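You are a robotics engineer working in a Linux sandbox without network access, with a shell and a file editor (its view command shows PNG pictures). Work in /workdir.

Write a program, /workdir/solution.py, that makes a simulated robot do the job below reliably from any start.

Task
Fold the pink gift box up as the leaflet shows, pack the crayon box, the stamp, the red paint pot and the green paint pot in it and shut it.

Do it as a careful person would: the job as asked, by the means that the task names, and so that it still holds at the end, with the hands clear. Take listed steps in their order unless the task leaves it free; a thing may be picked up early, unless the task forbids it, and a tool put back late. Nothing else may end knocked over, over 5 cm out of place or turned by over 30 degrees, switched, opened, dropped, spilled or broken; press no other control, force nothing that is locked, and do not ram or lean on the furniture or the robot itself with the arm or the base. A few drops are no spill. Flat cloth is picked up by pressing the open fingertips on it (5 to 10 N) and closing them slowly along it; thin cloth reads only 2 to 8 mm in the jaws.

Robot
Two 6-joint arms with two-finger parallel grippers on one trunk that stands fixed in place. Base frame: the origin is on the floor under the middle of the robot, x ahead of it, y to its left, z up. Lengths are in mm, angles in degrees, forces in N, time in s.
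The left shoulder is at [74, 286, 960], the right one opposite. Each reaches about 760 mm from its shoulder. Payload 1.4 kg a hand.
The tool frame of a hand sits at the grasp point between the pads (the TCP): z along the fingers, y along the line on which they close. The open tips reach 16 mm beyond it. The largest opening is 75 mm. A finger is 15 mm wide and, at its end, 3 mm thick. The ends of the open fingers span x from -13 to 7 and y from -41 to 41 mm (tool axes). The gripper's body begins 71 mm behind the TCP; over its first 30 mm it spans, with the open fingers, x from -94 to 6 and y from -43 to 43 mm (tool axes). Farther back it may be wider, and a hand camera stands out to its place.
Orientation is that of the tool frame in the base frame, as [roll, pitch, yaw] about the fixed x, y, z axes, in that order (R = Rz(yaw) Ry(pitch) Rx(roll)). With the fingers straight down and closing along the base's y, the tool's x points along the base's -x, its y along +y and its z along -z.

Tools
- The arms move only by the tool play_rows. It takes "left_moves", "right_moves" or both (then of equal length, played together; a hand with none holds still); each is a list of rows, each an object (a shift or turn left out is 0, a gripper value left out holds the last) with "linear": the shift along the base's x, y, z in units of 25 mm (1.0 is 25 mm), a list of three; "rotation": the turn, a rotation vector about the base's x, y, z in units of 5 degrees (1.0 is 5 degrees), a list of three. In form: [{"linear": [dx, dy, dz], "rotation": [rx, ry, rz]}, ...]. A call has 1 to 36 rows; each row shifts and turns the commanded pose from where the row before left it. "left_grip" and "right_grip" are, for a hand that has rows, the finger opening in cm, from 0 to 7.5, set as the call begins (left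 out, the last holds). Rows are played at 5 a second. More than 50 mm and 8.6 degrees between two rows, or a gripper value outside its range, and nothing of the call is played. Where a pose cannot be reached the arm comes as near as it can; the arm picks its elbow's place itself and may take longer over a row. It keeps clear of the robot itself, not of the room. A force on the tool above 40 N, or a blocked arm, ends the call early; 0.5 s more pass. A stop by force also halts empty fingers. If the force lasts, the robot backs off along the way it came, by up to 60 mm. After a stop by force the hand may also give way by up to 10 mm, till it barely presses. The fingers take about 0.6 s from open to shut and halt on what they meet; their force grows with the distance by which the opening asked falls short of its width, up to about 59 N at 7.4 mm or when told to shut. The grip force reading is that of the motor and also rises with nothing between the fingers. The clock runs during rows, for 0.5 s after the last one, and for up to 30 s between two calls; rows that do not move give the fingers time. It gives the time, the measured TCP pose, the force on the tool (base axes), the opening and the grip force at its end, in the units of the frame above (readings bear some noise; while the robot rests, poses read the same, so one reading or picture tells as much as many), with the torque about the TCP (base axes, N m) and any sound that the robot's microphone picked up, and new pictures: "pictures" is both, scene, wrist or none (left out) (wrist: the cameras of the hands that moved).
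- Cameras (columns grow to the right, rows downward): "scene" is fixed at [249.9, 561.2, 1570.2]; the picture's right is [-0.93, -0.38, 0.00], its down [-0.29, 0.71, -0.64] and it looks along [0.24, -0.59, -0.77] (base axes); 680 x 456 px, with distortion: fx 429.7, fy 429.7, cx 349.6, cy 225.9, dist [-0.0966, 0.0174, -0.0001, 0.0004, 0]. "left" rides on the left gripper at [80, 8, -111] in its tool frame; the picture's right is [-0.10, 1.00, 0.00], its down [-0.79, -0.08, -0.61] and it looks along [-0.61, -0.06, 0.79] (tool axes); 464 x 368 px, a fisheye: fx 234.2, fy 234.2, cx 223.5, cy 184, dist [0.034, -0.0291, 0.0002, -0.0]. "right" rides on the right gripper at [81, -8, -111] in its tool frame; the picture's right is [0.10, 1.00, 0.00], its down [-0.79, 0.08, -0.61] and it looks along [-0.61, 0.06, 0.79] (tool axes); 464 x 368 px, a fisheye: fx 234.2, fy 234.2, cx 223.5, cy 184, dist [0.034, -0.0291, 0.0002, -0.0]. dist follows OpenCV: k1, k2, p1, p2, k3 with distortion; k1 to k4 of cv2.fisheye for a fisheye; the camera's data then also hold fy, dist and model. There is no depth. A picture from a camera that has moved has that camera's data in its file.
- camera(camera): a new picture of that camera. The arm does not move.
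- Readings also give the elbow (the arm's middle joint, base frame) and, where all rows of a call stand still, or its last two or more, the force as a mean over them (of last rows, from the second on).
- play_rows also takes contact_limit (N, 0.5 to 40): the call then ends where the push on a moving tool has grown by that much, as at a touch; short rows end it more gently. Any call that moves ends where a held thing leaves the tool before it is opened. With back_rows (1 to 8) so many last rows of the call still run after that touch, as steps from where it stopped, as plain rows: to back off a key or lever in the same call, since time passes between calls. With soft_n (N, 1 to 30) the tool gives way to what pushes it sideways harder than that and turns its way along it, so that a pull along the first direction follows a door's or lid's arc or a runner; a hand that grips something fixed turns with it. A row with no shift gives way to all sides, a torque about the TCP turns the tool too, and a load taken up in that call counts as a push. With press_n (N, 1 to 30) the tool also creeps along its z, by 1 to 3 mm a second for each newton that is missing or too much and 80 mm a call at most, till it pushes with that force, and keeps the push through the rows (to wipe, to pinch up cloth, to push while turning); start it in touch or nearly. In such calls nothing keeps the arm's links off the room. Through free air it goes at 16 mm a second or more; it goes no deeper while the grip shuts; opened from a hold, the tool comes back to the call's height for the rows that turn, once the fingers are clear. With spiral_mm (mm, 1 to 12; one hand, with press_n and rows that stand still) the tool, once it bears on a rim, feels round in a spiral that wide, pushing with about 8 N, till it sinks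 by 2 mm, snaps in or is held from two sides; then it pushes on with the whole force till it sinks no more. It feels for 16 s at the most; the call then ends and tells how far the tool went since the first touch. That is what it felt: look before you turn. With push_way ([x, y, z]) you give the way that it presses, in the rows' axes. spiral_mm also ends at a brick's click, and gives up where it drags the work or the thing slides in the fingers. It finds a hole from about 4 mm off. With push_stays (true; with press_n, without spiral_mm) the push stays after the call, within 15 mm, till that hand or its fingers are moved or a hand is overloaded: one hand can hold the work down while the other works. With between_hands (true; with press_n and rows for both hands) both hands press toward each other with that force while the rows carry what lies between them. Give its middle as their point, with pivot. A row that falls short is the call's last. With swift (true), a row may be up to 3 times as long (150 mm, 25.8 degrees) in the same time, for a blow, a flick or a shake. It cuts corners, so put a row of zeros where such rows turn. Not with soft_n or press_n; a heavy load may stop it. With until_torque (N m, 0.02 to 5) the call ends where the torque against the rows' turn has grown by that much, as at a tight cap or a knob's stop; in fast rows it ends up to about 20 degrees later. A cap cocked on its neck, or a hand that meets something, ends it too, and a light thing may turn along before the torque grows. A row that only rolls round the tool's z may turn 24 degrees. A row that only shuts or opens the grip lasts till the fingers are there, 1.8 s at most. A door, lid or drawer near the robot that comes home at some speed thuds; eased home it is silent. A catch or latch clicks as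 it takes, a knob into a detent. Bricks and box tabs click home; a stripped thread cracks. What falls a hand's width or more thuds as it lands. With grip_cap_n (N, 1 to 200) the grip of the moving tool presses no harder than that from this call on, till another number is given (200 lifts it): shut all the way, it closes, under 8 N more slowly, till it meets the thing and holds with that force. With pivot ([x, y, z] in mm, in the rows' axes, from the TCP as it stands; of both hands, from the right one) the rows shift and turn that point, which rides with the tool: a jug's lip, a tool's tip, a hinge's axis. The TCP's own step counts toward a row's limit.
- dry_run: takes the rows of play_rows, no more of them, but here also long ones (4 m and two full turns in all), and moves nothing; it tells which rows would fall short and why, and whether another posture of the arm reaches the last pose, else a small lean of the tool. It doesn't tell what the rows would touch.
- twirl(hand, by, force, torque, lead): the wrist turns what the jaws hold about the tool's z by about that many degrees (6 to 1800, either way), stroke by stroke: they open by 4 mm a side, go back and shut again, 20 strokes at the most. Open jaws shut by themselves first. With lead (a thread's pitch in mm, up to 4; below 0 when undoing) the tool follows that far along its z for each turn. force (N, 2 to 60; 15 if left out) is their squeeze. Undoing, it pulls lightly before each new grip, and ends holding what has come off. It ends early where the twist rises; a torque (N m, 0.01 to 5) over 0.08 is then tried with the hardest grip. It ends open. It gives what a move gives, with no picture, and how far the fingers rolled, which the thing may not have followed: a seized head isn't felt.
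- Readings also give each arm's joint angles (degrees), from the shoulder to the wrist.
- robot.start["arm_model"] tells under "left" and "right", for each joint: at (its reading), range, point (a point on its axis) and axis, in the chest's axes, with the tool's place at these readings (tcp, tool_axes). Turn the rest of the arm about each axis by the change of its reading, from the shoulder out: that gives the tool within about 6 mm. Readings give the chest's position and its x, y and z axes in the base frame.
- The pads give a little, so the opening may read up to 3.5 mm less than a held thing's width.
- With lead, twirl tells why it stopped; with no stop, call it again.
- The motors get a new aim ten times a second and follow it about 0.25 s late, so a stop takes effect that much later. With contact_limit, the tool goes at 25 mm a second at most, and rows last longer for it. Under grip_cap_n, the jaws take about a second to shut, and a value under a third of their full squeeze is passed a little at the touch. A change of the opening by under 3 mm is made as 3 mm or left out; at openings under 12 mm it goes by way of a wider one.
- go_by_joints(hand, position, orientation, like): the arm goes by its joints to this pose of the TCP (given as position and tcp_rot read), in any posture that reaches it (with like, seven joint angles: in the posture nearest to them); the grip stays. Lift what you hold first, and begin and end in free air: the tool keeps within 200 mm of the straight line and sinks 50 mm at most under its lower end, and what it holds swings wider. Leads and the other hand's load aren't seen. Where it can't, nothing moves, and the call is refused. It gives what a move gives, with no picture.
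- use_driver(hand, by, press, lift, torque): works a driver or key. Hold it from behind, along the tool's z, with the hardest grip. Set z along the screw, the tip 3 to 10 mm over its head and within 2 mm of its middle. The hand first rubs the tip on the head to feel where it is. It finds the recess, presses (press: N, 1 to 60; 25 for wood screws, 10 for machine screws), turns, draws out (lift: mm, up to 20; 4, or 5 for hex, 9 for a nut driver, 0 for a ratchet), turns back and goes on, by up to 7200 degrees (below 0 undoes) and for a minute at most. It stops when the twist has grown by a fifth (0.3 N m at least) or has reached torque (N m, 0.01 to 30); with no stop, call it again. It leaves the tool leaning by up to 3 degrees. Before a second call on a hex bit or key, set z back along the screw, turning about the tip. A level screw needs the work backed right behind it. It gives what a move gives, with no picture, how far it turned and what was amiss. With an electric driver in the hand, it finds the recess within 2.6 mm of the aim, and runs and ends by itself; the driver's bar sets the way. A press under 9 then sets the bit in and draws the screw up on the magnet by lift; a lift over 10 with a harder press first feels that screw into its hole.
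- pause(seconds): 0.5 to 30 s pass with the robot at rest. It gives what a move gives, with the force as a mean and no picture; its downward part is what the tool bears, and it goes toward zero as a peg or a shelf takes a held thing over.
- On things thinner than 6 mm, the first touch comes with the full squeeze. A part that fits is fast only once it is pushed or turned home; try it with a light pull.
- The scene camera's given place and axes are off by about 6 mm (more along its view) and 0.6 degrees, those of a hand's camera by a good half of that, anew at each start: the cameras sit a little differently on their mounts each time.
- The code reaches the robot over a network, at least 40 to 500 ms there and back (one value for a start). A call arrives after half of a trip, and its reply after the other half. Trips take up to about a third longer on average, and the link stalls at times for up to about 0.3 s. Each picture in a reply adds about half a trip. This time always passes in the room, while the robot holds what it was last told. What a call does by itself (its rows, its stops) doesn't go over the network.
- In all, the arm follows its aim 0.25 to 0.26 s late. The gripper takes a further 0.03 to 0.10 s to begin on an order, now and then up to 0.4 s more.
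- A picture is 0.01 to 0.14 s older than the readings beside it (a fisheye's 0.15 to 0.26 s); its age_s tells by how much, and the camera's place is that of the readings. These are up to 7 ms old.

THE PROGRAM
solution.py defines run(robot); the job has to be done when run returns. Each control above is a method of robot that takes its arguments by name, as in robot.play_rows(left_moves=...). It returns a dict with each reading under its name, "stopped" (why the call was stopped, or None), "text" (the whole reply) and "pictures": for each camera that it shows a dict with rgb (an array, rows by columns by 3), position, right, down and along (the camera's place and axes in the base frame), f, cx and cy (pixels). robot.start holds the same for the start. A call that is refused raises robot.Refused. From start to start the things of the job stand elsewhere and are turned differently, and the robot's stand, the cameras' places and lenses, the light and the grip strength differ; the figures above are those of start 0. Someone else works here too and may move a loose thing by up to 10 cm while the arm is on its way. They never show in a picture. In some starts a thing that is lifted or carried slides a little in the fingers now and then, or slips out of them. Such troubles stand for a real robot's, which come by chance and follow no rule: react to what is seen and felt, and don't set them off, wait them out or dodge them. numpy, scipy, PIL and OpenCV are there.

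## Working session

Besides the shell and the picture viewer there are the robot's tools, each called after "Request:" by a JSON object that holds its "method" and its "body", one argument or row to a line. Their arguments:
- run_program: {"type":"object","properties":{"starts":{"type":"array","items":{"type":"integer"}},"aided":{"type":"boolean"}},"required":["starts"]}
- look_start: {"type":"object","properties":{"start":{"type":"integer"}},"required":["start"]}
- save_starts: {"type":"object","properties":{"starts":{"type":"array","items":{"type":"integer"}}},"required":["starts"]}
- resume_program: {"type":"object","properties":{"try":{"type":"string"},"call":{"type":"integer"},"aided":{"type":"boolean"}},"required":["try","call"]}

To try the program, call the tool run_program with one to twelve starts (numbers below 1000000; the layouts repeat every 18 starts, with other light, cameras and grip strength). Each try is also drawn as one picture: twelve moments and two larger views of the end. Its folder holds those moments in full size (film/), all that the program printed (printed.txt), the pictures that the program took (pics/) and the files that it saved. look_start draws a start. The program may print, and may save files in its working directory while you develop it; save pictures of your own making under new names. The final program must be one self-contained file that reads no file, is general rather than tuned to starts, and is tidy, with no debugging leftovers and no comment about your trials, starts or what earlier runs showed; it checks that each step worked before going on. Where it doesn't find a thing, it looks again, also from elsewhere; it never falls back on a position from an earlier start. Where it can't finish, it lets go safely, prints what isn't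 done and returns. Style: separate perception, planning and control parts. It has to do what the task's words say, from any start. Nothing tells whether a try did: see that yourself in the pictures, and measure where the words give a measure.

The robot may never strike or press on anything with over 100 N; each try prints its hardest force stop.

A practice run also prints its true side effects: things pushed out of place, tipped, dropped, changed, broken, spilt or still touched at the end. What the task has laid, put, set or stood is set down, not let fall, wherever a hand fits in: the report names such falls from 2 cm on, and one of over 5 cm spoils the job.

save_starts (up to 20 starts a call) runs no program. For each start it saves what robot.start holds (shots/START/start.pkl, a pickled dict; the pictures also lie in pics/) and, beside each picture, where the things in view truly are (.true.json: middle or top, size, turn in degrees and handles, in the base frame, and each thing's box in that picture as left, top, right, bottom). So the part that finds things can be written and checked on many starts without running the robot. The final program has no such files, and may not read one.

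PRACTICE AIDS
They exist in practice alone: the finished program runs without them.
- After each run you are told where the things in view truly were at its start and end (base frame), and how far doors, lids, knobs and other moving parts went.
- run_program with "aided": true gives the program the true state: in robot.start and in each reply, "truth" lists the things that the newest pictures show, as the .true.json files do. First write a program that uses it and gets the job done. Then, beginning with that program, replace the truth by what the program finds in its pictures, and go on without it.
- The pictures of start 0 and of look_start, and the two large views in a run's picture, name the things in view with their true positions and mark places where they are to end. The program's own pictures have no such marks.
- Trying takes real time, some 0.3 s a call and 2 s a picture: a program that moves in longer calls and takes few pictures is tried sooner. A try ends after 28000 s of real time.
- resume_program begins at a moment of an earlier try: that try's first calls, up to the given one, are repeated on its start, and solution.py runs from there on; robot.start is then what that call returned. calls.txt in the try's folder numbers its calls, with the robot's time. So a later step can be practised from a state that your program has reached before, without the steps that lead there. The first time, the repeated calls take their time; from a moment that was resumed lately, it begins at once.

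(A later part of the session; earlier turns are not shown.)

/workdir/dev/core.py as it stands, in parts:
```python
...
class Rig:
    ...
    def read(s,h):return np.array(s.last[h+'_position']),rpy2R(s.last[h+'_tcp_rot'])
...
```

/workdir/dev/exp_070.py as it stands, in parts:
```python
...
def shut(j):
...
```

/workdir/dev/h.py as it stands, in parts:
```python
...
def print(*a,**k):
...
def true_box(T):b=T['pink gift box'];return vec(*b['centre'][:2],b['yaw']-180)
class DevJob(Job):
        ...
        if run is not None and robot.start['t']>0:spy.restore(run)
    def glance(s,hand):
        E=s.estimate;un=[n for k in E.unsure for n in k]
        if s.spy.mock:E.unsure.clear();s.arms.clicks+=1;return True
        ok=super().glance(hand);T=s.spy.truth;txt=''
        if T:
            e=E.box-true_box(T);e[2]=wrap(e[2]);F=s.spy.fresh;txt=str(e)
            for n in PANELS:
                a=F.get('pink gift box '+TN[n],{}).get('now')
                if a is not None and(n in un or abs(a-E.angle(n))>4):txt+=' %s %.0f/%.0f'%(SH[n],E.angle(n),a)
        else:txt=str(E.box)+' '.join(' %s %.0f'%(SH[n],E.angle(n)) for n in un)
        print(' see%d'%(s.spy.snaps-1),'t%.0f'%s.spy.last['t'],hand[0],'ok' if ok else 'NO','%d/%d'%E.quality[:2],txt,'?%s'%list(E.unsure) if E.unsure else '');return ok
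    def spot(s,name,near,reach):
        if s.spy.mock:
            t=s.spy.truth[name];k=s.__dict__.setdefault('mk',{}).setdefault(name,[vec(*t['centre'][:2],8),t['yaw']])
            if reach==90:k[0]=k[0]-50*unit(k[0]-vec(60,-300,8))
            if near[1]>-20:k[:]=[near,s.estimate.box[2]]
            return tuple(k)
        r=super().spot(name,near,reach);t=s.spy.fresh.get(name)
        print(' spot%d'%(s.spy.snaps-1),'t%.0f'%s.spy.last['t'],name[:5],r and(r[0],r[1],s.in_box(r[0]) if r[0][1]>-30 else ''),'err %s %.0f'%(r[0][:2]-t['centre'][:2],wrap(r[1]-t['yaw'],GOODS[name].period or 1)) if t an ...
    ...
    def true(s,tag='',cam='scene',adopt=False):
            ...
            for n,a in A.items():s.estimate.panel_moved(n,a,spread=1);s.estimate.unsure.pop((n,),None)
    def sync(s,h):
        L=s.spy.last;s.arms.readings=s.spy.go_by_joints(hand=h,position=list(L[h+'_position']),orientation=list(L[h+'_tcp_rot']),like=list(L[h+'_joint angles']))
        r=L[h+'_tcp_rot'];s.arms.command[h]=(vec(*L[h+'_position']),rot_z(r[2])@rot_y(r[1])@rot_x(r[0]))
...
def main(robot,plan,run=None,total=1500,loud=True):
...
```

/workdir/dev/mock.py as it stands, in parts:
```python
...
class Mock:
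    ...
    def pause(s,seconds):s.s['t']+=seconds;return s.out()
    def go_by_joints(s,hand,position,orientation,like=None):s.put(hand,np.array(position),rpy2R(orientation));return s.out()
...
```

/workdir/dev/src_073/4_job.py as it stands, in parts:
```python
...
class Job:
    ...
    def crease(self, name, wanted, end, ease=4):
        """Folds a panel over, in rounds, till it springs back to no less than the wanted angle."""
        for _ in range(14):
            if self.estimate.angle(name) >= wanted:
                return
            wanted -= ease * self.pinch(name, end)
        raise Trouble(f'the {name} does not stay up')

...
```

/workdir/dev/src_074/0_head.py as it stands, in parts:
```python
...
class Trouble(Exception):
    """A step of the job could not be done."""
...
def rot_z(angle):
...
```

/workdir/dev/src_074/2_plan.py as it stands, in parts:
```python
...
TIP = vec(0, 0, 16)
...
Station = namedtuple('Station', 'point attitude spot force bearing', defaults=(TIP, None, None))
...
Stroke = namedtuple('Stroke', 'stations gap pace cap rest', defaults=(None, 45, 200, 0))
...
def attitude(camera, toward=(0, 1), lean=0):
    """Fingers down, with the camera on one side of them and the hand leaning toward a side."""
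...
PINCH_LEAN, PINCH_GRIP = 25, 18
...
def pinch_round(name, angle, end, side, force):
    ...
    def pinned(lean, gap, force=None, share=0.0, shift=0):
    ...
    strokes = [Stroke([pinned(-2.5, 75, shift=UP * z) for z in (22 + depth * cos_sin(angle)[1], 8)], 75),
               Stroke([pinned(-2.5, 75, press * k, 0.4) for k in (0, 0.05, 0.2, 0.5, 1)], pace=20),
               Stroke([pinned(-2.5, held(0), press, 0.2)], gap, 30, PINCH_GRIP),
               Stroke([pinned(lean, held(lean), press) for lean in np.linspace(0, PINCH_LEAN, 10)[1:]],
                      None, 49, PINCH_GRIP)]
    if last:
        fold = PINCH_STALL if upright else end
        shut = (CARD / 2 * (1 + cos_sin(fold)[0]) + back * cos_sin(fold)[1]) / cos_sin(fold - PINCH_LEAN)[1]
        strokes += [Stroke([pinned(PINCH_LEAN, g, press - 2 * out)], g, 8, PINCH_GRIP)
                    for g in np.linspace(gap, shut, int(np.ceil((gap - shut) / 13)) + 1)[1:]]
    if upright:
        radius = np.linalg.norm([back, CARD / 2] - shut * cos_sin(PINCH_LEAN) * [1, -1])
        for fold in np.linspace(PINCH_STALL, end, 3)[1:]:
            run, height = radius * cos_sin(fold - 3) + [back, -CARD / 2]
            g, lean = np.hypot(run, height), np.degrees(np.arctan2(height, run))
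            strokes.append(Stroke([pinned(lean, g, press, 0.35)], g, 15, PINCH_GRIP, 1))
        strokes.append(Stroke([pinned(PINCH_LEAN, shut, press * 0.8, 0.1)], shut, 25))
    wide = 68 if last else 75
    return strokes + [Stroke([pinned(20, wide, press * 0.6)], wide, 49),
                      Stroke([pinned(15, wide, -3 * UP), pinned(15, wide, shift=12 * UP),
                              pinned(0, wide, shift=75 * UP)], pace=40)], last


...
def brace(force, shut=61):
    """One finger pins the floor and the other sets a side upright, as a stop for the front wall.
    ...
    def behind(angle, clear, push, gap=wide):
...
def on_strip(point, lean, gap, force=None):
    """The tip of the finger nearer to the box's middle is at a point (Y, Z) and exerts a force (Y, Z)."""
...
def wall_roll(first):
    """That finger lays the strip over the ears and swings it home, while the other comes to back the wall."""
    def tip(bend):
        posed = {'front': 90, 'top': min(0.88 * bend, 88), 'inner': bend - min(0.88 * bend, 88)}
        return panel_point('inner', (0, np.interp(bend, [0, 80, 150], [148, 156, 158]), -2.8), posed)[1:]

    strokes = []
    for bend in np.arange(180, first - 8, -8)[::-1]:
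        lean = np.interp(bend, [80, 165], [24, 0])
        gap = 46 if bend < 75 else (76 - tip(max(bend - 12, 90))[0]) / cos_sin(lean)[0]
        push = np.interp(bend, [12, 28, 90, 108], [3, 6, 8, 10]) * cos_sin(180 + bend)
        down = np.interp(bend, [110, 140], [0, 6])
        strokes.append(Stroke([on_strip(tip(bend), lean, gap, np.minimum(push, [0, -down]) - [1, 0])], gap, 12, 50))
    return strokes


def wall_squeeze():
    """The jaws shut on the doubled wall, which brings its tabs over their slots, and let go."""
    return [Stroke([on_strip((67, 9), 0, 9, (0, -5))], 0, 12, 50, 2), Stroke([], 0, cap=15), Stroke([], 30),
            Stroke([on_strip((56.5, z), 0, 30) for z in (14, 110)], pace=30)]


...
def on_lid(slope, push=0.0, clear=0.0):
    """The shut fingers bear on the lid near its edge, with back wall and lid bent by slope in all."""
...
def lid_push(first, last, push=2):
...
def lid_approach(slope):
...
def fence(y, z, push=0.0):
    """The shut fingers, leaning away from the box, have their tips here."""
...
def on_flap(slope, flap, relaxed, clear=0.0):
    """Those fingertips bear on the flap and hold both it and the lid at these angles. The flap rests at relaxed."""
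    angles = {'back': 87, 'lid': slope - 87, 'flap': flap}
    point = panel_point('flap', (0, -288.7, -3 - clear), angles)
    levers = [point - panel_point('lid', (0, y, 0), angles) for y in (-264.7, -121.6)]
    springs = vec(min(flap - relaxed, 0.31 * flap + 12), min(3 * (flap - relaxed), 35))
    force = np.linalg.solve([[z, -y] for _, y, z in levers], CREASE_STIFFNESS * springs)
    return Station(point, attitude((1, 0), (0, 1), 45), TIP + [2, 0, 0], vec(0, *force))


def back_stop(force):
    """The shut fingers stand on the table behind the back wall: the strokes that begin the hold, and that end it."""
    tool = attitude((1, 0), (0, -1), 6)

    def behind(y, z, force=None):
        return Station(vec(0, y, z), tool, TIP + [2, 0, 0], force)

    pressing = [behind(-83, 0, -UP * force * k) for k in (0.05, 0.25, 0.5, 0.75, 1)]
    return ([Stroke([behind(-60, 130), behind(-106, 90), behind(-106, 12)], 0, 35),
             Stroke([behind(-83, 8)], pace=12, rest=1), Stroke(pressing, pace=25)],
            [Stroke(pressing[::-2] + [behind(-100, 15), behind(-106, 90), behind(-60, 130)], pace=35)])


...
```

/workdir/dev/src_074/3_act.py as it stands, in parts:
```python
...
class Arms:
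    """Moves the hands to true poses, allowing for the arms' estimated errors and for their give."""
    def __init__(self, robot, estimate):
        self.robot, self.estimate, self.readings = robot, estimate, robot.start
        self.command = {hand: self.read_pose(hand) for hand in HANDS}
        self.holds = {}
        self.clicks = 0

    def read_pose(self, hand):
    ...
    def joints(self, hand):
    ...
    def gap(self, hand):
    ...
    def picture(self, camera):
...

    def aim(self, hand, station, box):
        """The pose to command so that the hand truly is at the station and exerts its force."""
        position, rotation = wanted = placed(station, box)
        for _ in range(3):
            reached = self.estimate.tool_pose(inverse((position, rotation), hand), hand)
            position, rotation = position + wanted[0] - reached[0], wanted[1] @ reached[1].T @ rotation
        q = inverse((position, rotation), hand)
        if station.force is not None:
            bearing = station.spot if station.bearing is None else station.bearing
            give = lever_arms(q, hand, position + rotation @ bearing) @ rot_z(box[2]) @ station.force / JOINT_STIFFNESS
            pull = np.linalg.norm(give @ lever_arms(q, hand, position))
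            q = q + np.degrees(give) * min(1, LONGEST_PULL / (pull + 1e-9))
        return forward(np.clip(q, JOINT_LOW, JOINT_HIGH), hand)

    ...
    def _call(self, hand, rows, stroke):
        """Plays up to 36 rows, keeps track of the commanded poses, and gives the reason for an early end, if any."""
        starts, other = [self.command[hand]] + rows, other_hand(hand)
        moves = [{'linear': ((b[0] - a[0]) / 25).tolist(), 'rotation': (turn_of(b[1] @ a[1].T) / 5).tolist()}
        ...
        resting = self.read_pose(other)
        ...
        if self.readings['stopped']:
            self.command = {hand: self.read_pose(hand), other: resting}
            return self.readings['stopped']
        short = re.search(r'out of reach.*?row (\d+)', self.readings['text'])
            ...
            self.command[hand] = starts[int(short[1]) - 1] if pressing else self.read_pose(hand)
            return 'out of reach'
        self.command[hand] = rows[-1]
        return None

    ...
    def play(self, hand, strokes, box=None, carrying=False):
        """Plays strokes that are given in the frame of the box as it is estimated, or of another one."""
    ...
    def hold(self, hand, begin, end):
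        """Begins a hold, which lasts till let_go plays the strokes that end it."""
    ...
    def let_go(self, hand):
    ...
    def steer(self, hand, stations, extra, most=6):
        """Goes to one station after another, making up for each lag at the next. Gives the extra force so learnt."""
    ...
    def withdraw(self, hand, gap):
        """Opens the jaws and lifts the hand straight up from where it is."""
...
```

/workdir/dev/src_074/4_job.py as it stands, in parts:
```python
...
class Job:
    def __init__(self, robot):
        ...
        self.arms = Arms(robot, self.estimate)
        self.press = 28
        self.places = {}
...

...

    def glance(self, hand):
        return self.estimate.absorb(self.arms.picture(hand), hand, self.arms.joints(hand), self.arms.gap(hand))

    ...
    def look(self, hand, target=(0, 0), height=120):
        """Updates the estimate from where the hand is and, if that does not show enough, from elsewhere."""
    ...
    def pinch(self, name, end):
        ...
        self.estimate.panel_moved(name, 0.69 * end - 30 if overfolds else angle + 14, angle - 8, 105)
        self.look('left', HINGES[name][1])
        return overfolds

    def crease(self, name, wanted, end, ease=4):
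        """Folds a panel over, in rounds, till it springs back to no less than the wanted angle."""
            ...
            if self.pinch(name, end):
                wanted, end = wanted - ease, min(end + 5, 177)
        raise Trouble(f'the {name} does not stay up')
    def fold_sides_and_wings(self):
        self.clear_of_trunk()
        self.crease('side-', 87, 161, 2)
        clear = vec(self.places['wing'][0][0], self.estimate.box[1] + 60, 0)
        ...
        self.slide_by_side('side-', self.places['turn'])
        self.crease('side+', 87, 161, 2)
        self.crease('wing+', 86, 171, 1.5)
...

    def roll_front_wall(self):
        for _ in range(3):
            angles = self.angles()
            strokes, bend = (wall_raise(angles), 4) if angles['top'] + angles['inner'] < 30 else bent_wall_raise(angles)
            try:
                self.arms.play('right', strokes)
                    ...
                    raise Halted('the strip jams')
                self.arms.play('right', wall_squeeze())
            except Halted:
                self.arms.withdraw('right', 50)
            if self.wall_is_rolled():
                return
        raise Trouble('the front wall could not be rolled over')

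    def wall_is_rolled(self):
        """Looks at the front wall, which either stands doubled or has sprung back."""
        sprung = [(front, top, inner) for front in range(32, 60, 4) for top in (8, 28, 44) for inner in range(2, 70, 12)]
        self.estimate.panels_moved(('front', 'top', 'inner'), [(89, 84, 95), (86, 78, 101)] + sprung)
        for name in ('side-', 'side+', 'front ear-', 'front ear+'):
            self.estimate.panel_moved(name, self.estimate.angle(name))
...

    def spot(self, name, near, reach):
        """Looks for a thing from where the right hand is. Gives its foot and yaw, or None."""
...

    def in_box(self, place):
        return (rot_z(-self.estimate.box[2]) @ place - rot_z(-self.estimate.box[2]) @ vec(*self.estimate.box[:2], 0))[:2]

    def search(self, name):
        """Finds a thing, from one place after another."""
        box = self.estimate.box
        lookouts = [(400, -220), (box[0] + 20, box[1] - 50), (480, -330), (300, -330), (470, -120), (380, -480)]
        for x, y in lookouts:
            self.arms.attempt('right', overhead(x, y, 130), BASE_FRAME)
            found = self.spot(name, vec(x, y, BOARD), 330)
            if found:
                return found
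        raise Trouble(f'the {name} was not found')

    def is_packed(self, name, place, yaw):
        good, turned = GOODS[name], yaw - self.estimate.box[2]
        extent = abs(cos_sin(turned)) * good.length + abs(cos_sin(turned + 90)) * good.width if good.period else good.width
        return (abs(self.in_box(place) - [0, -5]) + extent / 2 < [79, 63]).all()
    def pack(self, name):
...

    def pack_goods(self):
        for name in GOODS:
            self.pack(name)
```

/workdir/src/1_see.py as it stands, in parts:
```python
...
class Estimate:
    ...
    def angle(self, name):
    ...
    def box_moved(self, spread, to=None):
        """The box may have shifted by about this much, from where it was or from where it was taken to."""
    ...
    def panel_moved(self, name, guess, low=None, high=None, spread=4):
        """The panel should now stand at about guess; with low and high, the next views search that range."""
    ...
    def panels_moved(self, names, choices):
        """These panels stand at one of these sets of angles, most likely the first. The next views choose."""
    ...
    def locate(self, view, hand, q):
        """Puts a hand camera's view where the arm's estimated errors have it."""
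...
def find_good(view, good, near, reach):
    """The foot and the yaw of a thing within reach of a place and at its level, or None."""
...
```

```bash
cd /workdir; python3 dev/rd.py 074_start14 right 488 501; echo; python3 dev/rd.py 074_start11 right 510 524; echo; python3 dev/rd.py 074_start0 right 560 640 | tail -22; grep -A45 '== roll_front' runs/074_start0/log.txt | grep -v '^   f' | cut -c1-150
```

```text
t489 [ 2 77 23] [ 2 50 26] lean [-0  5] gap 28 gf 1 F [2 1 7]
t491 [ 3 77 20] [ 3 53 22] lean [-0  4] gap 25 gf 2 F [-0  0  6]
t493 [ 3 79 14] [ 3 56 15] lean [-0  1] gap 22 gf 1 F [0 0 4]
t494 [ 2 79 13] [ 2 60 13] lean [0 1] gap 19 gf 29 F [2 2 5]
t496 [ 2 76 14] [ 2 68 14] lean [0 0] gap 8 gf 56 F [-0  0  7]
t499 [ 2 86 15] [ 2 56 16] lean [0 1] gap 30 gf 0 F [2 2 1]
t501 [  2  88 105] [  2  58 105] lean [-0 -0] gap 30 gf 0 F [ 5  7 -3]

t511 [ 2 78 30] [ 2 47 35] lean [-0  8] gap 31 gf 1 F [3 4 6]
t512 [ 1 78 28] [ 1 47 33] lean [-0  8] gap 31 gf 0 F [-3 -1  8]
t513 [ 2 77 23] [ 2 46 27] lean [-0  8] gap 31 gf 1 F [-3 -2  6]
t515 [ 4 78 19] [ 4 50 22] lean [-0  6] gap 28 gf 1 F [0 1 5]
t516 [ 3 80 15] [ 3 57 15] lean [-0  1] gap 23 gf 2 F [9 6 6]
t518 [ 4 78 16] [ 4 59 16] lean [-0  2] gap 20 gf 31 F [-8 -8  4]
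t520 [ 3 76 15] [ 3 58 16] lean [-1  2] gap 18 gf 46 F [-1  1  6]
t523 [ 3 83  9] [ 3 53 10] lean [-1  1] gap 30 gf 1 F [2 1 3]

== roll_front_wall call 323 t 439.4
 TRUE58  [ 366.  130. -181.] z 741.0 front=95 top=28 inner=13 s-=76 s+=76 fe-=118 fe+=117
 TRUE59  [ 366.  130. -181.] z 741.0 top=55 s-=77 s+=77 fe-=116 fe+=116
 TRUE60  [ 366.  130. -181.] z 741.0 top=60 s-=79 s+=79 fe-=119 fe+=118
 TRUE61  [ 366.  130. -181.] z 741.0 front=94 top=63 s-=80 s+=80 fe-=120 fe+=120
 TRUE62  [ 366.  130. -181.] z 741.0 top=65 s+=81 fe+=121
 see63 t460 r ok 130/159 [-8.3  8.3  0.4] front 57/60 top 41/36 inner 1/2 
 TRUE64  [ 366.  131. -181.] z 741.0 front=92 top=59 inner=26 s-=84 s+=84 fe-=101 fe+=101
 TRUE65  [ 366.  131. -181.] z 741.0 top=54 inner=54 s-=85 s+=85 fe-=99 fe+=99
 TRUE66  [ 366.  131. -181.] z 741.0 front=88 top=84 inner=80 s-=89 s+=89 fe-=90 fe+=90
   >> 363 stopped in row 1 (right hand): the held thing left the tool; the commanded pose is now the measured one
 see67 t482 r ok 129/149 [-9.1  6.3  0.6] front 90/90 top 84/72 inner 95/106 fe- 85/90 fe+ 84/90 
 TRUE68 roll_front_wall [ 367.  131. -181.] z 741.0 front=90 top=72 inner=106
== lock_front_wall call 371 t 482.4
 see69 t490 r ok 93/125 [-8.   6.1  0.4] top 84/72 inner 95/106 fe- 85/90 fe+ 85/90 
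   >> 377 heard: click, click
 TRUE70 lock_front_wall [ 367.  130. -181.] z 742.0 top=85 inner=94 w-=84
== raise_back_wall call 379 t 495.0
 see71 t498 r ok 219/237 [-6.5  5.   0.3] top 90/85 inner 90/94 
 see72 t506 r ok 215/234 [-6.6  4.1  0.5] top 90/84 inner 90/95 
 see73 t509 r ok 205/228 [-7.3  3.9  0.4] top 90/84 inner 90/95 
 see74 t516 l ok 103/126 [-6.7  4.8  0.5] 
```

```bash
cd /workdir; python3 - <<'E'
def sub(p,pairs):
    s=open(p).read()
    for a,b in pairs:
        assert s.count(a)==1,(p,a,s.count(a))
        s=s.replace(a,b)
    open(p,'w').write(s)
sub('src/3_act.py',[
("""        self.holds = {}
        self.clicks = 0
""","""        self.holds, self.adrift, self.clicks = {}, set(), 0
"""),
("""    def aim(self""","""    def settle(self, hand):
        \"\"\"A stop leaves the commanded pose known only roughly. In free air a move by the joints makes it exact.\"\"\"
        if hand in self.adrift:
            pose, now = self.read_pose(hand), self.readings
            with suppress(self.robot.Refused):
                self.readings = self.robot.go_by_joints(
                    hand=hand, position=list(now[hand + '_position']), orientation=list(now[hand + '_tcp_rot']),
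                    like=list(now[hand + '_joint angles']))
                self.command[hand] = pose
                self.adrift.remove(hand)

    def aim(self"""),
("""            self.command = {hand: self.read_pose(hand), other: resting}
""","""            self.command, self.adrift = {hand: self.read_pose(hand), other: resting}, set(HANDS)
"""),
("""            return 'out of reach'
""","""            self.adrift.add(hand)
            return 'out of reach'
"""),
])
sub('src/2_plan.py',[
("""        strokes += [Stroke([pinned(PINCH_LEAN, g, press - 2 * out)], g, 8, PINCH_GRIP)
                    for g in np.linspace(gap, shut, int(np.ceil((gap - shut) / 13)) + 1)[1:]]
""","""        strokes += [Stroke([pinned(PINCH_LEAN, g, press - 2 * out)], g, 8, PINCH_GRIP)
                    for g in np.linspace(gap, shut, int(np.ceil((gap - shut) / 13)) + 1)[1:]]
"""),
("""        strokes.append(Stroke([pinned(PINCH_LEAN, shut, press * 0.8, 0.1)], shut, 25))
""","""        strokes += [Stroke([], cap=PINCH_GRIP, rest=30), Stroke([pinned(PINCH_LEAN, shut, press * 0.8, 0.1)], shut, 25)]
    elif last:
        strokes[-1] = strokes[-1]._replace(rest=8)
"""),
("""    for bend in np.arange(180, first - 8, -8)[::-1]:""","""    for bend in np.arange(164, first - 8, -8)[::-1]:"""),
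("""        down = np.interp(bend, [110, 140], [0, 6])
        strokes.append(Stroke([on_strip(tip(bend), lean, gap, np.minimum(push, [0, -down]) - [1, 0])], gap, 12, 50))
""","""        down = np.interp(bend, [110, 140], [0, 6])
        strokes.append(Stroke([on_strip(tip(bend), lean, gap, np.minimum(push, [0, -down]) - [1, 0])], gap, 12, 50))
"""),
("""    \"\"\"The jaws shut on the doubled wall, which brings its tabs over their slots, and let go.\"\"\"
    return [Stroke([on_strip((67, 9), 0, 9, (0, -5))], 0, 12, 50, 2), Stroke([], 0, cap=15), Stroke([], 30),
            Stroke([on_strip((56.5, z), 0, 30) for z in (14, 110)], pace=30)]
""","""    \"\"\"The jaws slide down to the floor and shut on the doubled wall, which brings its tabs over their slots.\"\"\"
    return [Stroke([on_strip((51, CARD), 0, 25, (0, -18))], 25, 10, 50, 2),
            Stroke([on_strip((51, CARD), 0, 25, (0, -3))], None, 20, 50),
            Stroke([on_strip((59, CARD), 0, 17, (0, -2))], 17, 8, 50),
            Stroke([on_strip((67, CARD), 0, 9, (0, -2))], 0, 8, 50, 2)]


def wall_release():
    return [Stroke([], 0, cap=15), Stroke([], 30), Stroke([on_strip((56.5, z), 0, 30) for z in (10, 110)], pace=30)]
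"""),
("""angles = {'back': 87, 'lid': slope - 87, 'flap': flap}""","""angles = {'back': 85, 'lid': slope - 85, 'flap': flap}"""),
("""def back_stop(force):""","""def flap_tuck(relaxed, fold):
    \"\"\"Stations that bend the flap to this fold, with its edge above the front wall, and then lower it behind it.\"\"\"
    bending = [(159, flap) for flap in np.linspace(relaxed, fold, 5)[1:]] + [(160, fold)]
    return [on_flap(slope, flap, relaxed) for slope, flap in bending + [(slope, fold) for slope in (163, 166, 169, 171)]]


def lid_press():
    \"\"\"The fingertips leave the flap without lifting it, and press the lid home.\"\"\"
    def on_top(z, force=0):
        return Station(vec(0, 48, z), attitude((1, 0), (0, 1), 30), TIP + [2, 0, 0], -UP * force)

    return [Stroke([fence(76, 50), fence(88, 56)], pace=8), Stroke([fence(92, 100), on_top(100)], pace=25),
            Stroke([on_top(70, 1), on_top(48, 4), on_top(48, 12)], pace=10, rest=15),
            Stroke([on_top(48, 3), on_top(58), on_top(120)], pace=20)]


def back_stop(force):"""),
("""    pressing = [behind(-83, 0, -UP * force * k) for k in (0.05, 0.25, 0.5, 0.75, 1)]""","""    pressing = [behind(-81, 0, -UP * force * k) for k in (0.05, 0.25, 0.5, 0.75, 1)]"""),
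("""Stroke([behind(-83, 8)], pace=12, rest=1)""","""Stroke([behind(-80, 8)], pace=12, rest=1)"""),
])
s=open('src/4_job.py').read()
a=s.index('    def spot(self');b=s.index('    def search(self')
s=s[:a]+'''    def in_box(self, place):
        box = self.estimate.box
        return rot_z(-box[2])[:2, :2] @ (place[:2] - box[:2])

    def spot(self, name, near, reach):
        """Notes all things that the right hand's camera shows. Gives the foot and yaw of this one, or None."""
        self.arms.settle('right')
        view = self.estimate.locate(self.arms.picture('right'), 'right', self.arms.joints('right'))
        found = {other: find_good(view, good, vec(*near[:2], BOARD), 330) for other, good in GOODS.items()}
        found[name] = find_good(view, GOODS[name], near, reach) or found[name]
        for other, rough in found.items():
            if rough:
                level = CARD if (abs(self.in_box(rough[0])) < [86, 76]).all() else BOARD
                self.seen[other] = find_good(view, GOODS[other], vec(*rough[0][:2], level), 20) or rough
        return found[name] and self.seen[name]

'''+s[b:]
a=s.index('    def pack_goods(self')
s=s[:a]+'''    def pack_goods(self):
        """Packs one thing after another, and again those that a last look does not show in the box."""
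        missing = list(GOODS)
        for _ in range(3):
            for name in missing:
                self.pack(name)
            missing = [name for name in GOODS if not self.is_packed(name, *self.seen[name])]
            if not missing:
                return
        raise Trouble(f'the {missing[0]} does not stay in the box')

    # ---- Shutting

    def lower_lid(self):
        """The left hand pushes the lid nearly shut while the right one keeps the box from sliding."""
        slope = self.estimate.angle('back') + self.estimate.angle('lid') - 8
        self.arms.play('right', [Stroke([fence(100, 130), fence(95, 40)], 0, 35), Stroke([fence(79, 38)], pace=15)])
        self.arms.play('left', lid_approach(slope) + lid_push(slope, 155))
        self.estimate.box_moved(3)
        self.estimate.panel_moved('back', 88, spread=2)
        self.estimate.panel_moved('lid', 67, 55, 80)

    def tuck_flap(self, fold):
        """The right hand takes the lid over by its flap and steers that in, while the left one backs the box."""
        flap = self.estimate.angle('flap')
        self.arms.play('right', [Stroke([fence(108, 62), fence(116, 100), on_flap(155, flap, flap, 22)], pace=25, rest=1)])
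        self.glance('right')
        extra = self.arms.steer('right', [on_flap(slope, flap + bend, flap) for slope, bend in ((155, 0), (158, 6))],
                                np.zeros(3))
        self.arms.play('left', [Stroke([on_lid(155, clear=30)], pace=20)])
        self.arms.hold('left', *back_stop(22))
        self.estimate.box_moved(3)
        self.estimate.panel_moved('back', 85, spread=2)
        self.estimate.panel_moved('lid', 73, spread=3)
        self.estimate.panel_moved('flap', flap + 6)
        self.glance('right', touching=True)
        self.arms.steer('right', flap_tuck(flap + 6, fold), extra)

    def lid_is_shut(self):
        """Looks at the lid, which either lies shut or has sprung back."""
        sprung = [(back, lid, 55) for back in (50, 58, 84) for lid in range(40, 86, 5)]
        self.estimate.panels_moved(('back', 'lid', 'flap'), [(86, 93, 90), (86, 89, 92)] + sprung)
        self.estimate.box_moved(4)
        self.look('right', (0, 20), 170)
        return self.estimate.angle('back') + self.estimate.angle('lid') > 174

    def shut_lid(self):
        """The flap must stay springy to hold the lid, so it is bent no farther than it takes to get it in."""
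        for fold in (100, 107, 114, 120):
            try:
                self.lower_lid()
                self.tuck_flap(fold)
                self.arms.play('right', lid_press())
            except Halted:
                self.arms.withdraw('right', 0)
            self.arms.let_go('left')
            self.park('left')
            if self.lid_is_shut():
                return
        raise Trouble('the lid does not stay shut')

    def stand_clear(self):
        for hand in HANDS:
            with suppress(Halted):
                self.arms.let_go(hand)
            self.arms.withdraw(hand, 75)


def run(robot):
    job = Job(robot)
    steps = [('finding the box', job.find_box), ('the side walls and lid wings', job.fold_sides_and_wings),
             ('the front ears', job.fold_front_ears), ('the front wall', job.roll_front_wall),
             ("the front wall's tabs", job.lock_front_wall), ('the back wall', job.raise_back_wall),
             ('packing', job.pack_goods), ('shutting the lid', job.shut_lid)]
    try:
        while steps:
            steps[0][1]()
            del steps[0]
        print('The box is folded, packed and shut.')
    except Trouble as trouble:
        print(f'Stopped because {trouble}. Not done: {", ".join(name for name, _ in steps)}.')
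    job.stand_clear()
'''
open('src/4_job.py','w').write(s)
sub('src/4_job.py',[
("self.press = 28","self.press = 27.5"),
("""    def glance(self, hand):
""","""    def glance(self, hand, touching=False):
        if not touching:
            self.arms.settle(hand)
"""),
("""        self.look('left', HINGES[name][1])
""","""        for ear in (other for other in PANELS if HINGES[other][0] == name and 'ear' in other and overfolds):
            self.estimate.panel_moved(ear, self.estimate.angle(ear), spread=3)
        self.look('left', HINGES[name][1])
"""),
("wanted, end = wanted - ease, min(end + 5, 177)","wanted -= ease"),
("self.crease('side-', 87, 161, 2)","self.crease('side-', 84, 163, 2)"),
("self.crease('side+', 87, 161, 2)","self.crease('side+', 82, 163, 2)"),
("""    def roll_front_wall(self):
        for _ in range(3):""","""    def roll_front_wall(self):
        self.arms.let_go('left')
        self.hold('left', brace(30))
        self.estimate.panel_moved('side+', 89)
        for _ in range(3):"""),
("""                self.arms.play('right', wall_squeeze())
            except Halted:
                self.arms.withdraw('right', 50)
            if self.wall_is_rolled():
""","""                squeezed = self.squeeze_wall()
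            except Halted:
                self.arms.withdraw('right', 50)
                squeezed = False
            if self.wall_is_rolled(squeezed):
"""),
("""    def wall_is_rolled(self):
        \"\"\"Looks at the front wall, which either stands doubled or has sprung back.\"\"\"
        sprung = [(front, top, inner) for front in range(32, 60, 4) for top in (8, 28, 44) for inner in range(2, 70, 12)]
        self.estimate.panels_moved(('front', 'top', 'inner'), [(89, 84, 95), (86, 78, 101)] + sprung)
""","""    def squeeze_wall(self):
        \"\"\"Tells whether the jaws came down to the doubled wall's thickness.\"\"\"
        for _ in range(3):
            self.arms.play('right', wall_squeeze())
            squeezed = self.arms.gap('right') < 12
            if squeezed:
                break
        self.arms.play('right', wall_release())
        return squeezed

    def wall_is_rolled(self, squeezed):
        \"\"\"Looks at the front wall, which has sprung back or, if it was squeezed, may stand doubled.\"\"\"
        sprung = [(front, top, inner) for front in range(56, 32, -4) for top in (50, 58, 40, 26, 8)
                  for inner in (40, 55, 28, 14, 2)]
        self.estimate.panels_moved(('front', 'top', 'inner'), [(90, 76, 103), (89, 84, 95)] * squeezed + sprung)
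"""),
])
E
cat > solution.py <<'E'
import sys
sys.path.insert(0,'/workdir/dev')
from h import *
def plan(j):
    print('!! box',true_box(j.spy.truth))
    for s in ('find_box','fold_sides_and_wings','fold_front_ears','roll_front_wall','lock_front_wall','raise_back_wall','pack_goods','shut_lid'):
        print('==',s,'call',j.spy.n,'t',j.spy.last['t'])
        j.watch={'roll_front_wall':('right',4),'shut_lid':('right',1)}.get(s)
        getattr(j,s)();j.watch=None;j.true(s)
    j.stand_clear();j.spy.pause(seconds=20);j.true('later')
def run(robot):main(robot,plan,None,3600,False)
E
python3 - <<'E'
p='/workdir/dev/h.py';s=open(p).read()
s=s.replace("def glance(s,hand):","def glance(s,hand,touching=False):").replace("super().glance(hand);","super().glance(hand,touching);")
s=s.replace("    def sync(s,h):","""    def lower_lid(s):print('  -- lower_lid call',s.spy.n);super().lower_lid();s.true('lowered')
    def tuck_flap(s,fold):print('  -- tuck',fold,'call',s.spy.n);super().tuck_flap(fold);print('  -- press call',s.spy.n)
    def park(s,h):
        if getattr(s,'watch',None):s.true('before park')
        super().park(h)
    def squeeze_wall(s):
        g=Arms.gap
        if s.spy.mock:Arms.gap=lambda s,h:8
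        r=super().squeeze_wall();Arms.gap=g;print('  squeezed',r);return r
    def sync(s,h):""")
s=s.replace("            if found:pass","")
s=s.replace("            if near[1]>-20:k[:]=[near,s.estimate.box[2]]\n","            if near[1]>-20:k[:]=[near,s.estimate.box[2]]\n            s.seen[name]=tuple(k)\n")
open(p,'w').write(s)
E
dev/all.sh 2>&1 | cut -c1-200
```

```text
--- 0 !! box [468. 160. -21.]
  squeezed True
  -- lower_lid call 314
  -- tuck 100 call 319
  -- press call 335
calls 349 t 517.5999999999995 real 4 cpu 4
--- 1 !! box [430. 256. -19.]
  squeezed True
  -- lower_lid call 310
  -- tuck 100 call 315
  -- press call 331
calls 345 t 508.5999999999994 real 4 cpu 4
--- 2 !! box [ 439.  268. -332.]
  squeezed True
  -- lower_lid call 310
  -- tuck 100 call 315
  -- press call 331
calls 345 t 503.3999999999994 real 4 cpu 4
--- 3 !! box [ 393.  248. -333.]
  squeezed True
  -- lower_lid call 310
  -- tuck 100 call 315
  -- press call 331
calls 345 t 502.5999999999994 real 4 cpu 4
--- 4 !! box [ 477.  191. -336.]
  squeezed True
  -- lower_lid call 308
  -- tuck 100 call 313
  -- press call 329
calls 343 t 500.59999999999945 real 4 cpu 4
--- 5 !! box [ 498.  237. -351.]
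  squeezed True
  -- lower_lid call 314
  -- tuck 100 call 319
  -- press call 335
calls 349 t 518.9999999999995 real 4 cpu 4
--- 6 !! box [ 399.  164. -328.]
  squeezed True
  -- lower_lid call 310
  -- tuck 100 call 315
  -- press call 331
calls 345 t 504.5999999999994 real 4 cpu 4
--- 7 !! box [362. 237. -13.]
  squeezed True
  -- lower_lid call 314
  -- tuck 100 call 319
  -- press call 335
calls 349 t 518.3999999999994 real 4 cpu 4
--- 8 !! box [414. 241.  -1.]
  squeezed True
  -- lower_lid call 310
  -- tuck 100 call 315
  -- press call 331
calls 345 t 512.5999999999995 real 4 cpu 4
--- 9    MARGIN left 1.3 [-50.2   0.    2.6] [ 26.7  72.2  44.7  86.7  81.7 -71.7]
  squeezed True
  -- lower_lid call 308
  -- tuck 100 call 313
  -- press call 329
calls 343 t 501.1999999999994 real 4 cpu 4
--- 10 !! box [ 440.  271. -341.]
  squeezed True
  -- lower_lid call 310
  -- tuck 100 call 315
  -- press call 331
calls 345 t 511.5999999999994 real 4 cpu 4
--- 11 !! box [ 401.  124. -359.]
  squeezed True
  -- lower_lid call 310
  -- tuck 100 call 315
  -- press call 331
calls 345 t 505.7999999999994 real 4 cpu 4
--- 12 !! box [440. 128. -34.]
  squeezed True
  -- lower_lid call 310
  -- tuck 100 call 315
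  -- press call 331
calls 345 t 509.79999999999944 real 4 cpu 4
--- 13 !! box [461. 213.  -5.]
  squeezed True
  -- lower_lid call 314
  -- tuck 100 call 319
  -- press call 335
calls 349 t 519.9999999999995 real 4 cpu 5
--- 14   squeezed True
   MARGIN right -1.9 [  0.  -33.   69.6] [47.8 74.1 22.1 83.9 90.  47.8]
  -- lower_lid call 312
  -- tuck 100 call 317
  -- press call 333
calls 347 t 506.39999999999947 real 4 cpu 4
--- 15 !! box [438. 107. -22.]
  squeezed True
  -- lower_lid call 314
  -- tuck 100 call 319
  -- press call 335
calls 349 t 514.7999999999994 real 4 cpu 4
--- 16 !! box [441. 211. -26.]
  squeezed True
  -- lower_lid call 310
  -- tuck 100 call 315
  -- press call 331
calls 345 t 508.1999999999995 real 4 cpu 4
--- 17 !! box [356. 318.   0.]
  squeezed True
  -- lower_lid call 314
  -- tuck 100 call 319
  -- press call 335
calls 349 t 521.5999999999995 real 4 cpu 4
```

```bash
cd /workdir; python3 - <<'E'
def sub(p,pairs):
    s=open(p).read()
    for a,b in pairs:
        assert s.count(a)==1,(p,a,s.count(a))
        s=s.replace(a,b)
    open(p,'w').write(s)
sub('src/2_plan.py',[
("""Stroke([on_top(48, 3), on_top(58), on_top(120)], pace=20)]""","""Stroke([on_top(48, 3), on_top(58), on_top(110), on_top(120)._replace(point=vec(0, 115, 130))], pace=20)]"""),
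("""[behind(-100, 15), behind(-106, 90), behind(-60, 130)]""","""[behind(-100, 15), behind(-135, 50), behind(-150, 110)]"""),
])
sub('src/4_job.py',[("self.look('right', (0, 20), 170)","self.look('right', (0, 120), 150)")])
E
dev/all.sh 0 14 | cut -c1-200
```

```text
--- 0 !! box [468. 160. -21.]
  squeezed True
  -- lower_lid call 314
  -- tuck 100 call 319
  -- press call 335
calls 349 t 517.5999999999995 real 4 cpu 5
--- 14   squeezed True
   MARGIN right -1.9 [  0.  -33.   69.6] [47.8 74.1 22.1 83.9 90.  47.8]
  -- lower_lid call 312
  -- tuck 100 call 317
  -- press call 333
calls 347 t 506.3999999999994 real 4 cpu 5
```

Request:
{"method": "run_program", "body": {
  "starts": [1,5,6,8,13,16,3,9,10,12,2,17],
  "aided": true
}}

```text
start 1: the program ran to its end; ended at 876 s after 573 calls; force stops 0; side effects: none; picture: runs/075_start1/film.png
truly, at the start (base frame, mm): pink gift box middle [430.0, 256.0, 741.0], turned 161.0 degrees; crayon box middle [521.0, -176.0, 757.0], turned -81.0 degrees; pink gift box inside top [429.0, 254.0, 743.0], turned 161.0 degrees; stamp middle [357.0, -193.0, 758.0], turned -90.0 degrees; red paint pot middle [436.0, -147.0, 763.0], turned -104.0 degrees; green paint pot middle [443.0, -222.0, 763.0], turned -64.0 degrees; pink gift box right lid wing middle [273.0, 102.0, 741.0], turned to 0.0 degrees (shut 90.0, open 0.0); pink gift box right back ear middle [295.0, 197.0, 741.0], turned to 0.0 degrees (shut 90.0, open 0.0); pink gift box lid middle [368.0, 73.0, 741.0], turned to 0.0 degrees (shut 90.0, open 0.0); pink gift box lid flap middle [339.0, -12.0, 741.0], turned to 0.0 degrees (shut 90.0, open 0.0); goods board middle [436.0, -185.0, 744.0], turned -84.0 degrees; pink gift box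 back wall middle [398.0, 162.0, 741.0], turned to -0.0 degrees (shut 90.0, open 0.0); pink gift box right side middle [326.0, 291.0, 741.0], turned to 0.0 degrees (shut 90.0, open 0.0); pink gift box left lid wing middle [461.0, 38.0, 741.0], turned to 0.0 degrees (shut 90.0, open 0.0); pink gift box left back ear middle [501.0, 128.0, 741.0], turned to 0.0 degrees (shut 90.0, open 0.0); pink gift box left side middle [533.0, 221.0, 741.0], turned to 0.0 degrees (shut 90.0, open 0.0)
truly, at the end (base frame, mm): pink gift box middle [360.0, -11.0, 741.0], turned -4.0 degrees; crayon box middle [367.0, 21.0, 752.0], turned -4.0 degrees; pink gift box inside top [360.0, -9.0, 743.0], turned -4.0 degrees; stamp middle [358.0, -40.0, 753.0], turned -94.0 degrees; red paint pot middle [307.0, -36.0, 758.0], turned -107.0 degrees; green paint pot middle [406.0, -43.0, 758.0], turned -67.0 degrees; pink gift box lid middle [367.0, 90.0, 848.0], turned to 43.1 degrees (shut 90.0, open 0.0); pink gift box wall top middle [355.0, -84.0, 786.0], turned to 91.8 degrees (shut 90.0, open 0.0); pink gift box lid flap middle [366.0, 70.0, 927.0], turned to 58.5 degrees (shut 90.0, open 0.0); pink gift box front wall middle [355.0, -87.0, 764.0], turned to 89.4 degrees (shut 90.0, open 0.0); pink gift box inner wall middle [355.0, -80.0, 764.0], turned to 87.3 degrees (shut 90.0, open 0.0); pink gift box left lid wing middle [284.0, 79.0, 850.0], turned to 90.3 degrees (shut 90.0, open 0.0); pink gift box right lid wing middle [448.0, 67.0, 850.0], turned to 89.9 degrees (shut 90.0, open 0.0); pink gift box left front ear middle [297.0, -80.0, 764.0], turned to 89.6 degrees (shut 90.0, open 0.0); pink gift box back wall middle [367.0, 80.0, 759.0], turned to 50.3 degrees (shut 90.0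, open 0.0); pink gift box left back ear middle [304.0, 68.0, 764.0], turned to 86.3 degrees (shut 90.0, open 0.0)
truly, parts that move: pink gift box right lid wing turns from 90 (shut) to 0 (open) degrees: 0 at the start, 0 to 168.3 on the way, 89.9 at the end; pink gift box right back ear turns from 90 (shut) to 0 (open) degrees: 0 at the start, -9.6 to 162.2 on the way, 88.1 at the end; pink gift box lid turns from 90 (shut) to 0 (open) degrees: 0 at the start, -0.1 to 75 on the way, 43.1 at the end; pink gift box lid flap turns from 90 (shut) to 0 (open) degrees: 0 at the start, 0 to 85.5 on the way, 58.5 at the end; pink gift box back wall turns from 90 (shut) to 0 (open) degrees: -0 at the start, -0.2 to 90.6 on the way, 50.3 at the end; pink gift box right side turns from 90 (shut) to 0 (open) degrees: 0 at the start, 0 to 138.7 on the way, 89.7 at the end; pink gift box left lid wing turns from 90 (shut) to 0 (open) degrees: 0 at the start, 0 to 167.3 on the way, 90.3 at the end; pink gift box left back ear turns from 90 (shut) to 0 (open) degrees: 0 at the start, -10.5 to 159.8 on the way, 86.3 at the end
!! box [430. 256. -19.]
TROUBLE the lid does not stay shut
calls 573 t 875.1 real 1965 cpu 24

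start 5: the program ran to its end; ended at 622 s after 366 calls; force stops 1, the hardest at 40 N; side effects: gift box roll is still touched; gift box inner is still touched; picture: runs/075_start5/film.png
truly, at the start (base frame, mm): pink gift box middle [498.0, 237.0, 741.0], turned -171.0 degrees; crayon box middle [598.0, -196.0, 757.0], turned -92.0 degrees; pink gift box inside top [499.0, 235.0, 743.0], turned -171.0 degrees; stamp middle [434.0, -183.0, 758.0], turned -101.0 degrees; red paint pot middle [519.0, -152.0, 763.0], turned -115.0 degrees; green paint pot middle [513.0, -228.0, 763.0], turned -75.0 degrees; pink gift box right back ear middle [406.0, 122.0, 741.0], turned to 0.0 degrees (shut 90.0, open 0.0); pink gift box right side middle [390.0, 219.0, 741.0], turned to 0.0 degrees (shut 90.0, open 0.0); pink gift box right lid wing middle [431.0, 27.0, 741.0], turned to 0.0 degrees (shut 90.0, open 0.0); pink gift box right front ear middle [375.0, 320.0, 741.0], turned to -0.0 degrees (shut 90.0, open 0.0); pink gift box back wall middle [514.0, 138.0, 741.0], turned to -0.0 degrees (shut 90.0, open 0.0); goods board middle [513.0, -189.0, 744.0], turned -95.0 degrees; pink gift box lid middle [528.0, 46.0, 741.0], turned to 0.0 degrees (shut 90.0, open 0.0); pink gift box lid flap middle [542.0, -43.0, 741.0], turned to 0.0 degrees (shut 90.0, open 0.0); pink gift box front wall middle [483.0, 335.0, 741.0], turned to -0.0 degrees (shut 90.0, open 0.0); pink gift box wall top middle [479.0, 360.0, 741.0], turned to -0.0 degrees (shut 90.0, open 0.0)
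truly, at the end (base frame, mm): pink gift box middle [350.0, 63.0, 744.0], turned 25.0 degrees; crayon box middle [598.0, -196.0, 757.0], turned -92.0 degrees; pink gift box inside top [350.0, 65.0, 746.0], turned 25.0 degrees; stamp middle [434.0, -183.0, 758.0], turned -101.0 degrees; red paint pot middle [519.0, -152.0, 763.0], turned -115.0 degrees; green paint pot middle [513.0, -228.0, 763.0], turned -75.0 degrees; pink gift box inner wall middle [375.0, 11.0, 772.0], turned to 55.3 degrees (shut 90.0, open 0.0); pink gift box front wall middle [383.0, -8.0, 764.0], turned to 86.5 degrees (shut 90.0, open 0.0); pink gift box wall top middle [383.0, -7.0, 787.0], turned to 84.0 degrees (shut 90.0, open 0.0); pink gift box left back ear middle [231.0, 116.0, 770.0], turned to 0.7 degrees (shut 90.0, open 0.0); pink gift box left front ear middle [329.0, -29.0, 764.0], turned to 89.4 degrees (shut 90.0, open 0.0); pink gift box right side middle [429.0, 99.0, 767.0], turned to 90.0 degrees (shut 90.0, open 0.0); pink gift box left side middle [272.0, 26.0, 767.0], turned to 89.4 degrees (shut 90.0, open 0.0); pink gift box left lid wing middle [194.0, 207.0, 764.0], turned to 91.2 degrees (shut 90.0, open 0.0); pink gift box right back ear middle [374.0, 158.0, 769.0], turned to 82.3 degrees (shut 90.0, open 0.0); pink gift box back wall middle [308.0, 153.0, 747.0], turned to -1.7 degrees (shut 90.0, open 0.0)
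truly, parts that move: pink gift box right back ear turns from 90 (shut) to 0 (open) degrees: 0 at the start, -10.2 to 158.5 on the way, 82.3 at the end; pink gift box right side turns from 90 (shut) to 0 (open) degrees: 0 at the start, 0 to 139.3 on the way, 90 at the end; pink gift box right lid wing turns from 90 (shut) to 0 (open) degrees: 0 at the start, 0 to 168.9 on the way, 91.1 at the end; pink gift box right front ear turns from 90 (shut) to 0 (open) degrees: -0 at the start, -10.3 to 158.2 on the way, 89.4 at the end; pink gift box back wall turns from 90 (shut) to 0 (open) degrees: -0 at the start, -1.7 to 1.3 on the way, -1.7 at the end; pink gift box lid turns from 90 (shut) to 0 (open) degrees: 0 at the start, -0.5 to 0.1 on the way, -0.5 at the end; pink gift box lid flap turns from 90 (shut) to 0 (open) degrees: 0 at the start, 0 to 84.8 on the way, 40.7 at the end; pink gift box front wall turns from 90 (shut) to 0 (open) degrees: -0 at the start, -5.9 to 90.7 on the way, 86.5 at the end
!! box [ 498.  237. -351.]
TROUBLE the left hand was halted (out of reach)
calls 366 t 621.6 real 1343 cpu 17

start 6: the program ran to its end; ended at 488 s after 353 calls; force stops 1, the hardest at 40 N; side effects: gift box is still touched; gift box roll is still touched; picture: runs/075_start6/film.png
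truly, at the start (base frame, mm): pink gift box middle [399.0, 164.0, 741.0], turned -148.0 degrees; crayon box middle [396.0, -259.0, 757.0], turned 100.0 degrees; pink gift box inside top [400.0, 162.0, 743.0], turned -148.0 degrees; stamp middle [560.0, -239.0, 758.0], turned 91.0 degrees; red paint pot middle [482.0, -287.0, 763.0], turned 77.0 degrees; green paint pot middle [473.0, -211.0, 763.0], turned 117.0 degrees; pink gift box right side middle [307.0, 105.0, 741.0], turned to 0.0 degrees (shut 90.0, open 0.0); pink gift box right back ear middle [360.0, 22.0, 741.0], turned to 0.0 degrees (shut 90.0, open 0.0); pink gift box right front ear middle [253.0, 191.0, 741.0], turned to -0.0 degrees (shut 90.0, open 0.0); pink gift box back wall middle [452.0, 80.0, 741.0], turned to -0.0 degrees (shut 90.0, open 0.0); pink gift box right lid wing middle [421.0, -55.0, 741.0], turned to 0.0 degrees (shut 90.0, open 0.0); pink gift box front wall middle [346.0, 248.0, 741.0], turned to -0.0 degrees (shut 90.0, open 0.0); pink gift box wall top middle [332.0, 269.0, 741.0], turned to -0.0 degrees (shut 90.0, open 0.0); pink gift box inner wall middle [318.0, 291.0, 741.0], turned to 0.0 degrees (shut 90.0, open 0.0); pink gift box lid middle [503.0, 1.0, 741.0], turned to 0.0 degrees (shut 90.0, open 0.0); pink gift box left side middle [491.0, 222.0, 741.0], turned to 0.0 degrees (shut 90.0, open 0.0)
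truly, at the end (base frame, mm): pink gift box middle [358.0, 55.0, 741.0], turned 0.0 degrees; crayon box middle [396.0, -259.0, 757.0], turned 100.0 degrees; pink gift box inside top [358.0, 57.0, 743.0], turned 0.0 degrees; stamp middle [560.0, -239.0, 758.0], turned 91.0 degrees; red paint pot middle [482.0, -287.0, 763.0], turned 77.0 degrees; green paint pot middle [473.0, -211.0, 763.0], turned 117.0 degrees; pink gift box lid flap middle [357.0, 334.0, 753.0], turned to 38.9 degrees (shut 90.0, open 0.0); pink gift box inner wall middle [358.0, -15.0, 764.0], turned to 87.2 degrees (shut 90.0, open 0.0); pink gift box front wall middle [358.0, -22.0, 764.0], turned to 89.3 degrees (shut 90.0, open 0.0); pink gift box wall top middle [358.0, -19.0, 786.0], turned to 91.9 degrees (shut 90.0, open 0.0); pink gift box left front ear middle [301.0, -19.0, 763.0], turned to 89.6 degrees (shut 90.0, open 0.0); pink gift box right side middle [445.0, 55.0, 764.0], turned to 89.4 degrees (shut 90.0, open 0.0); pink gift box left side middle [272.0, 55.0, 764.0], turned to 91.5 degrees (shut 90.0, open 0.0); pink gift box lid middle [357.0, 248.0, 742.0], turned to -0.0 degrees (shut 90.0, open 0.0); pink gift box right back ear middle [419.0, 131.0, 764.0], turned to 84.9 degrees (shut 90.0, open 0.0); pink gift box left back ear middle [297.0, 131.0, 763.0], turned to 82.8 degrees (shut 90.0, open 0.0)
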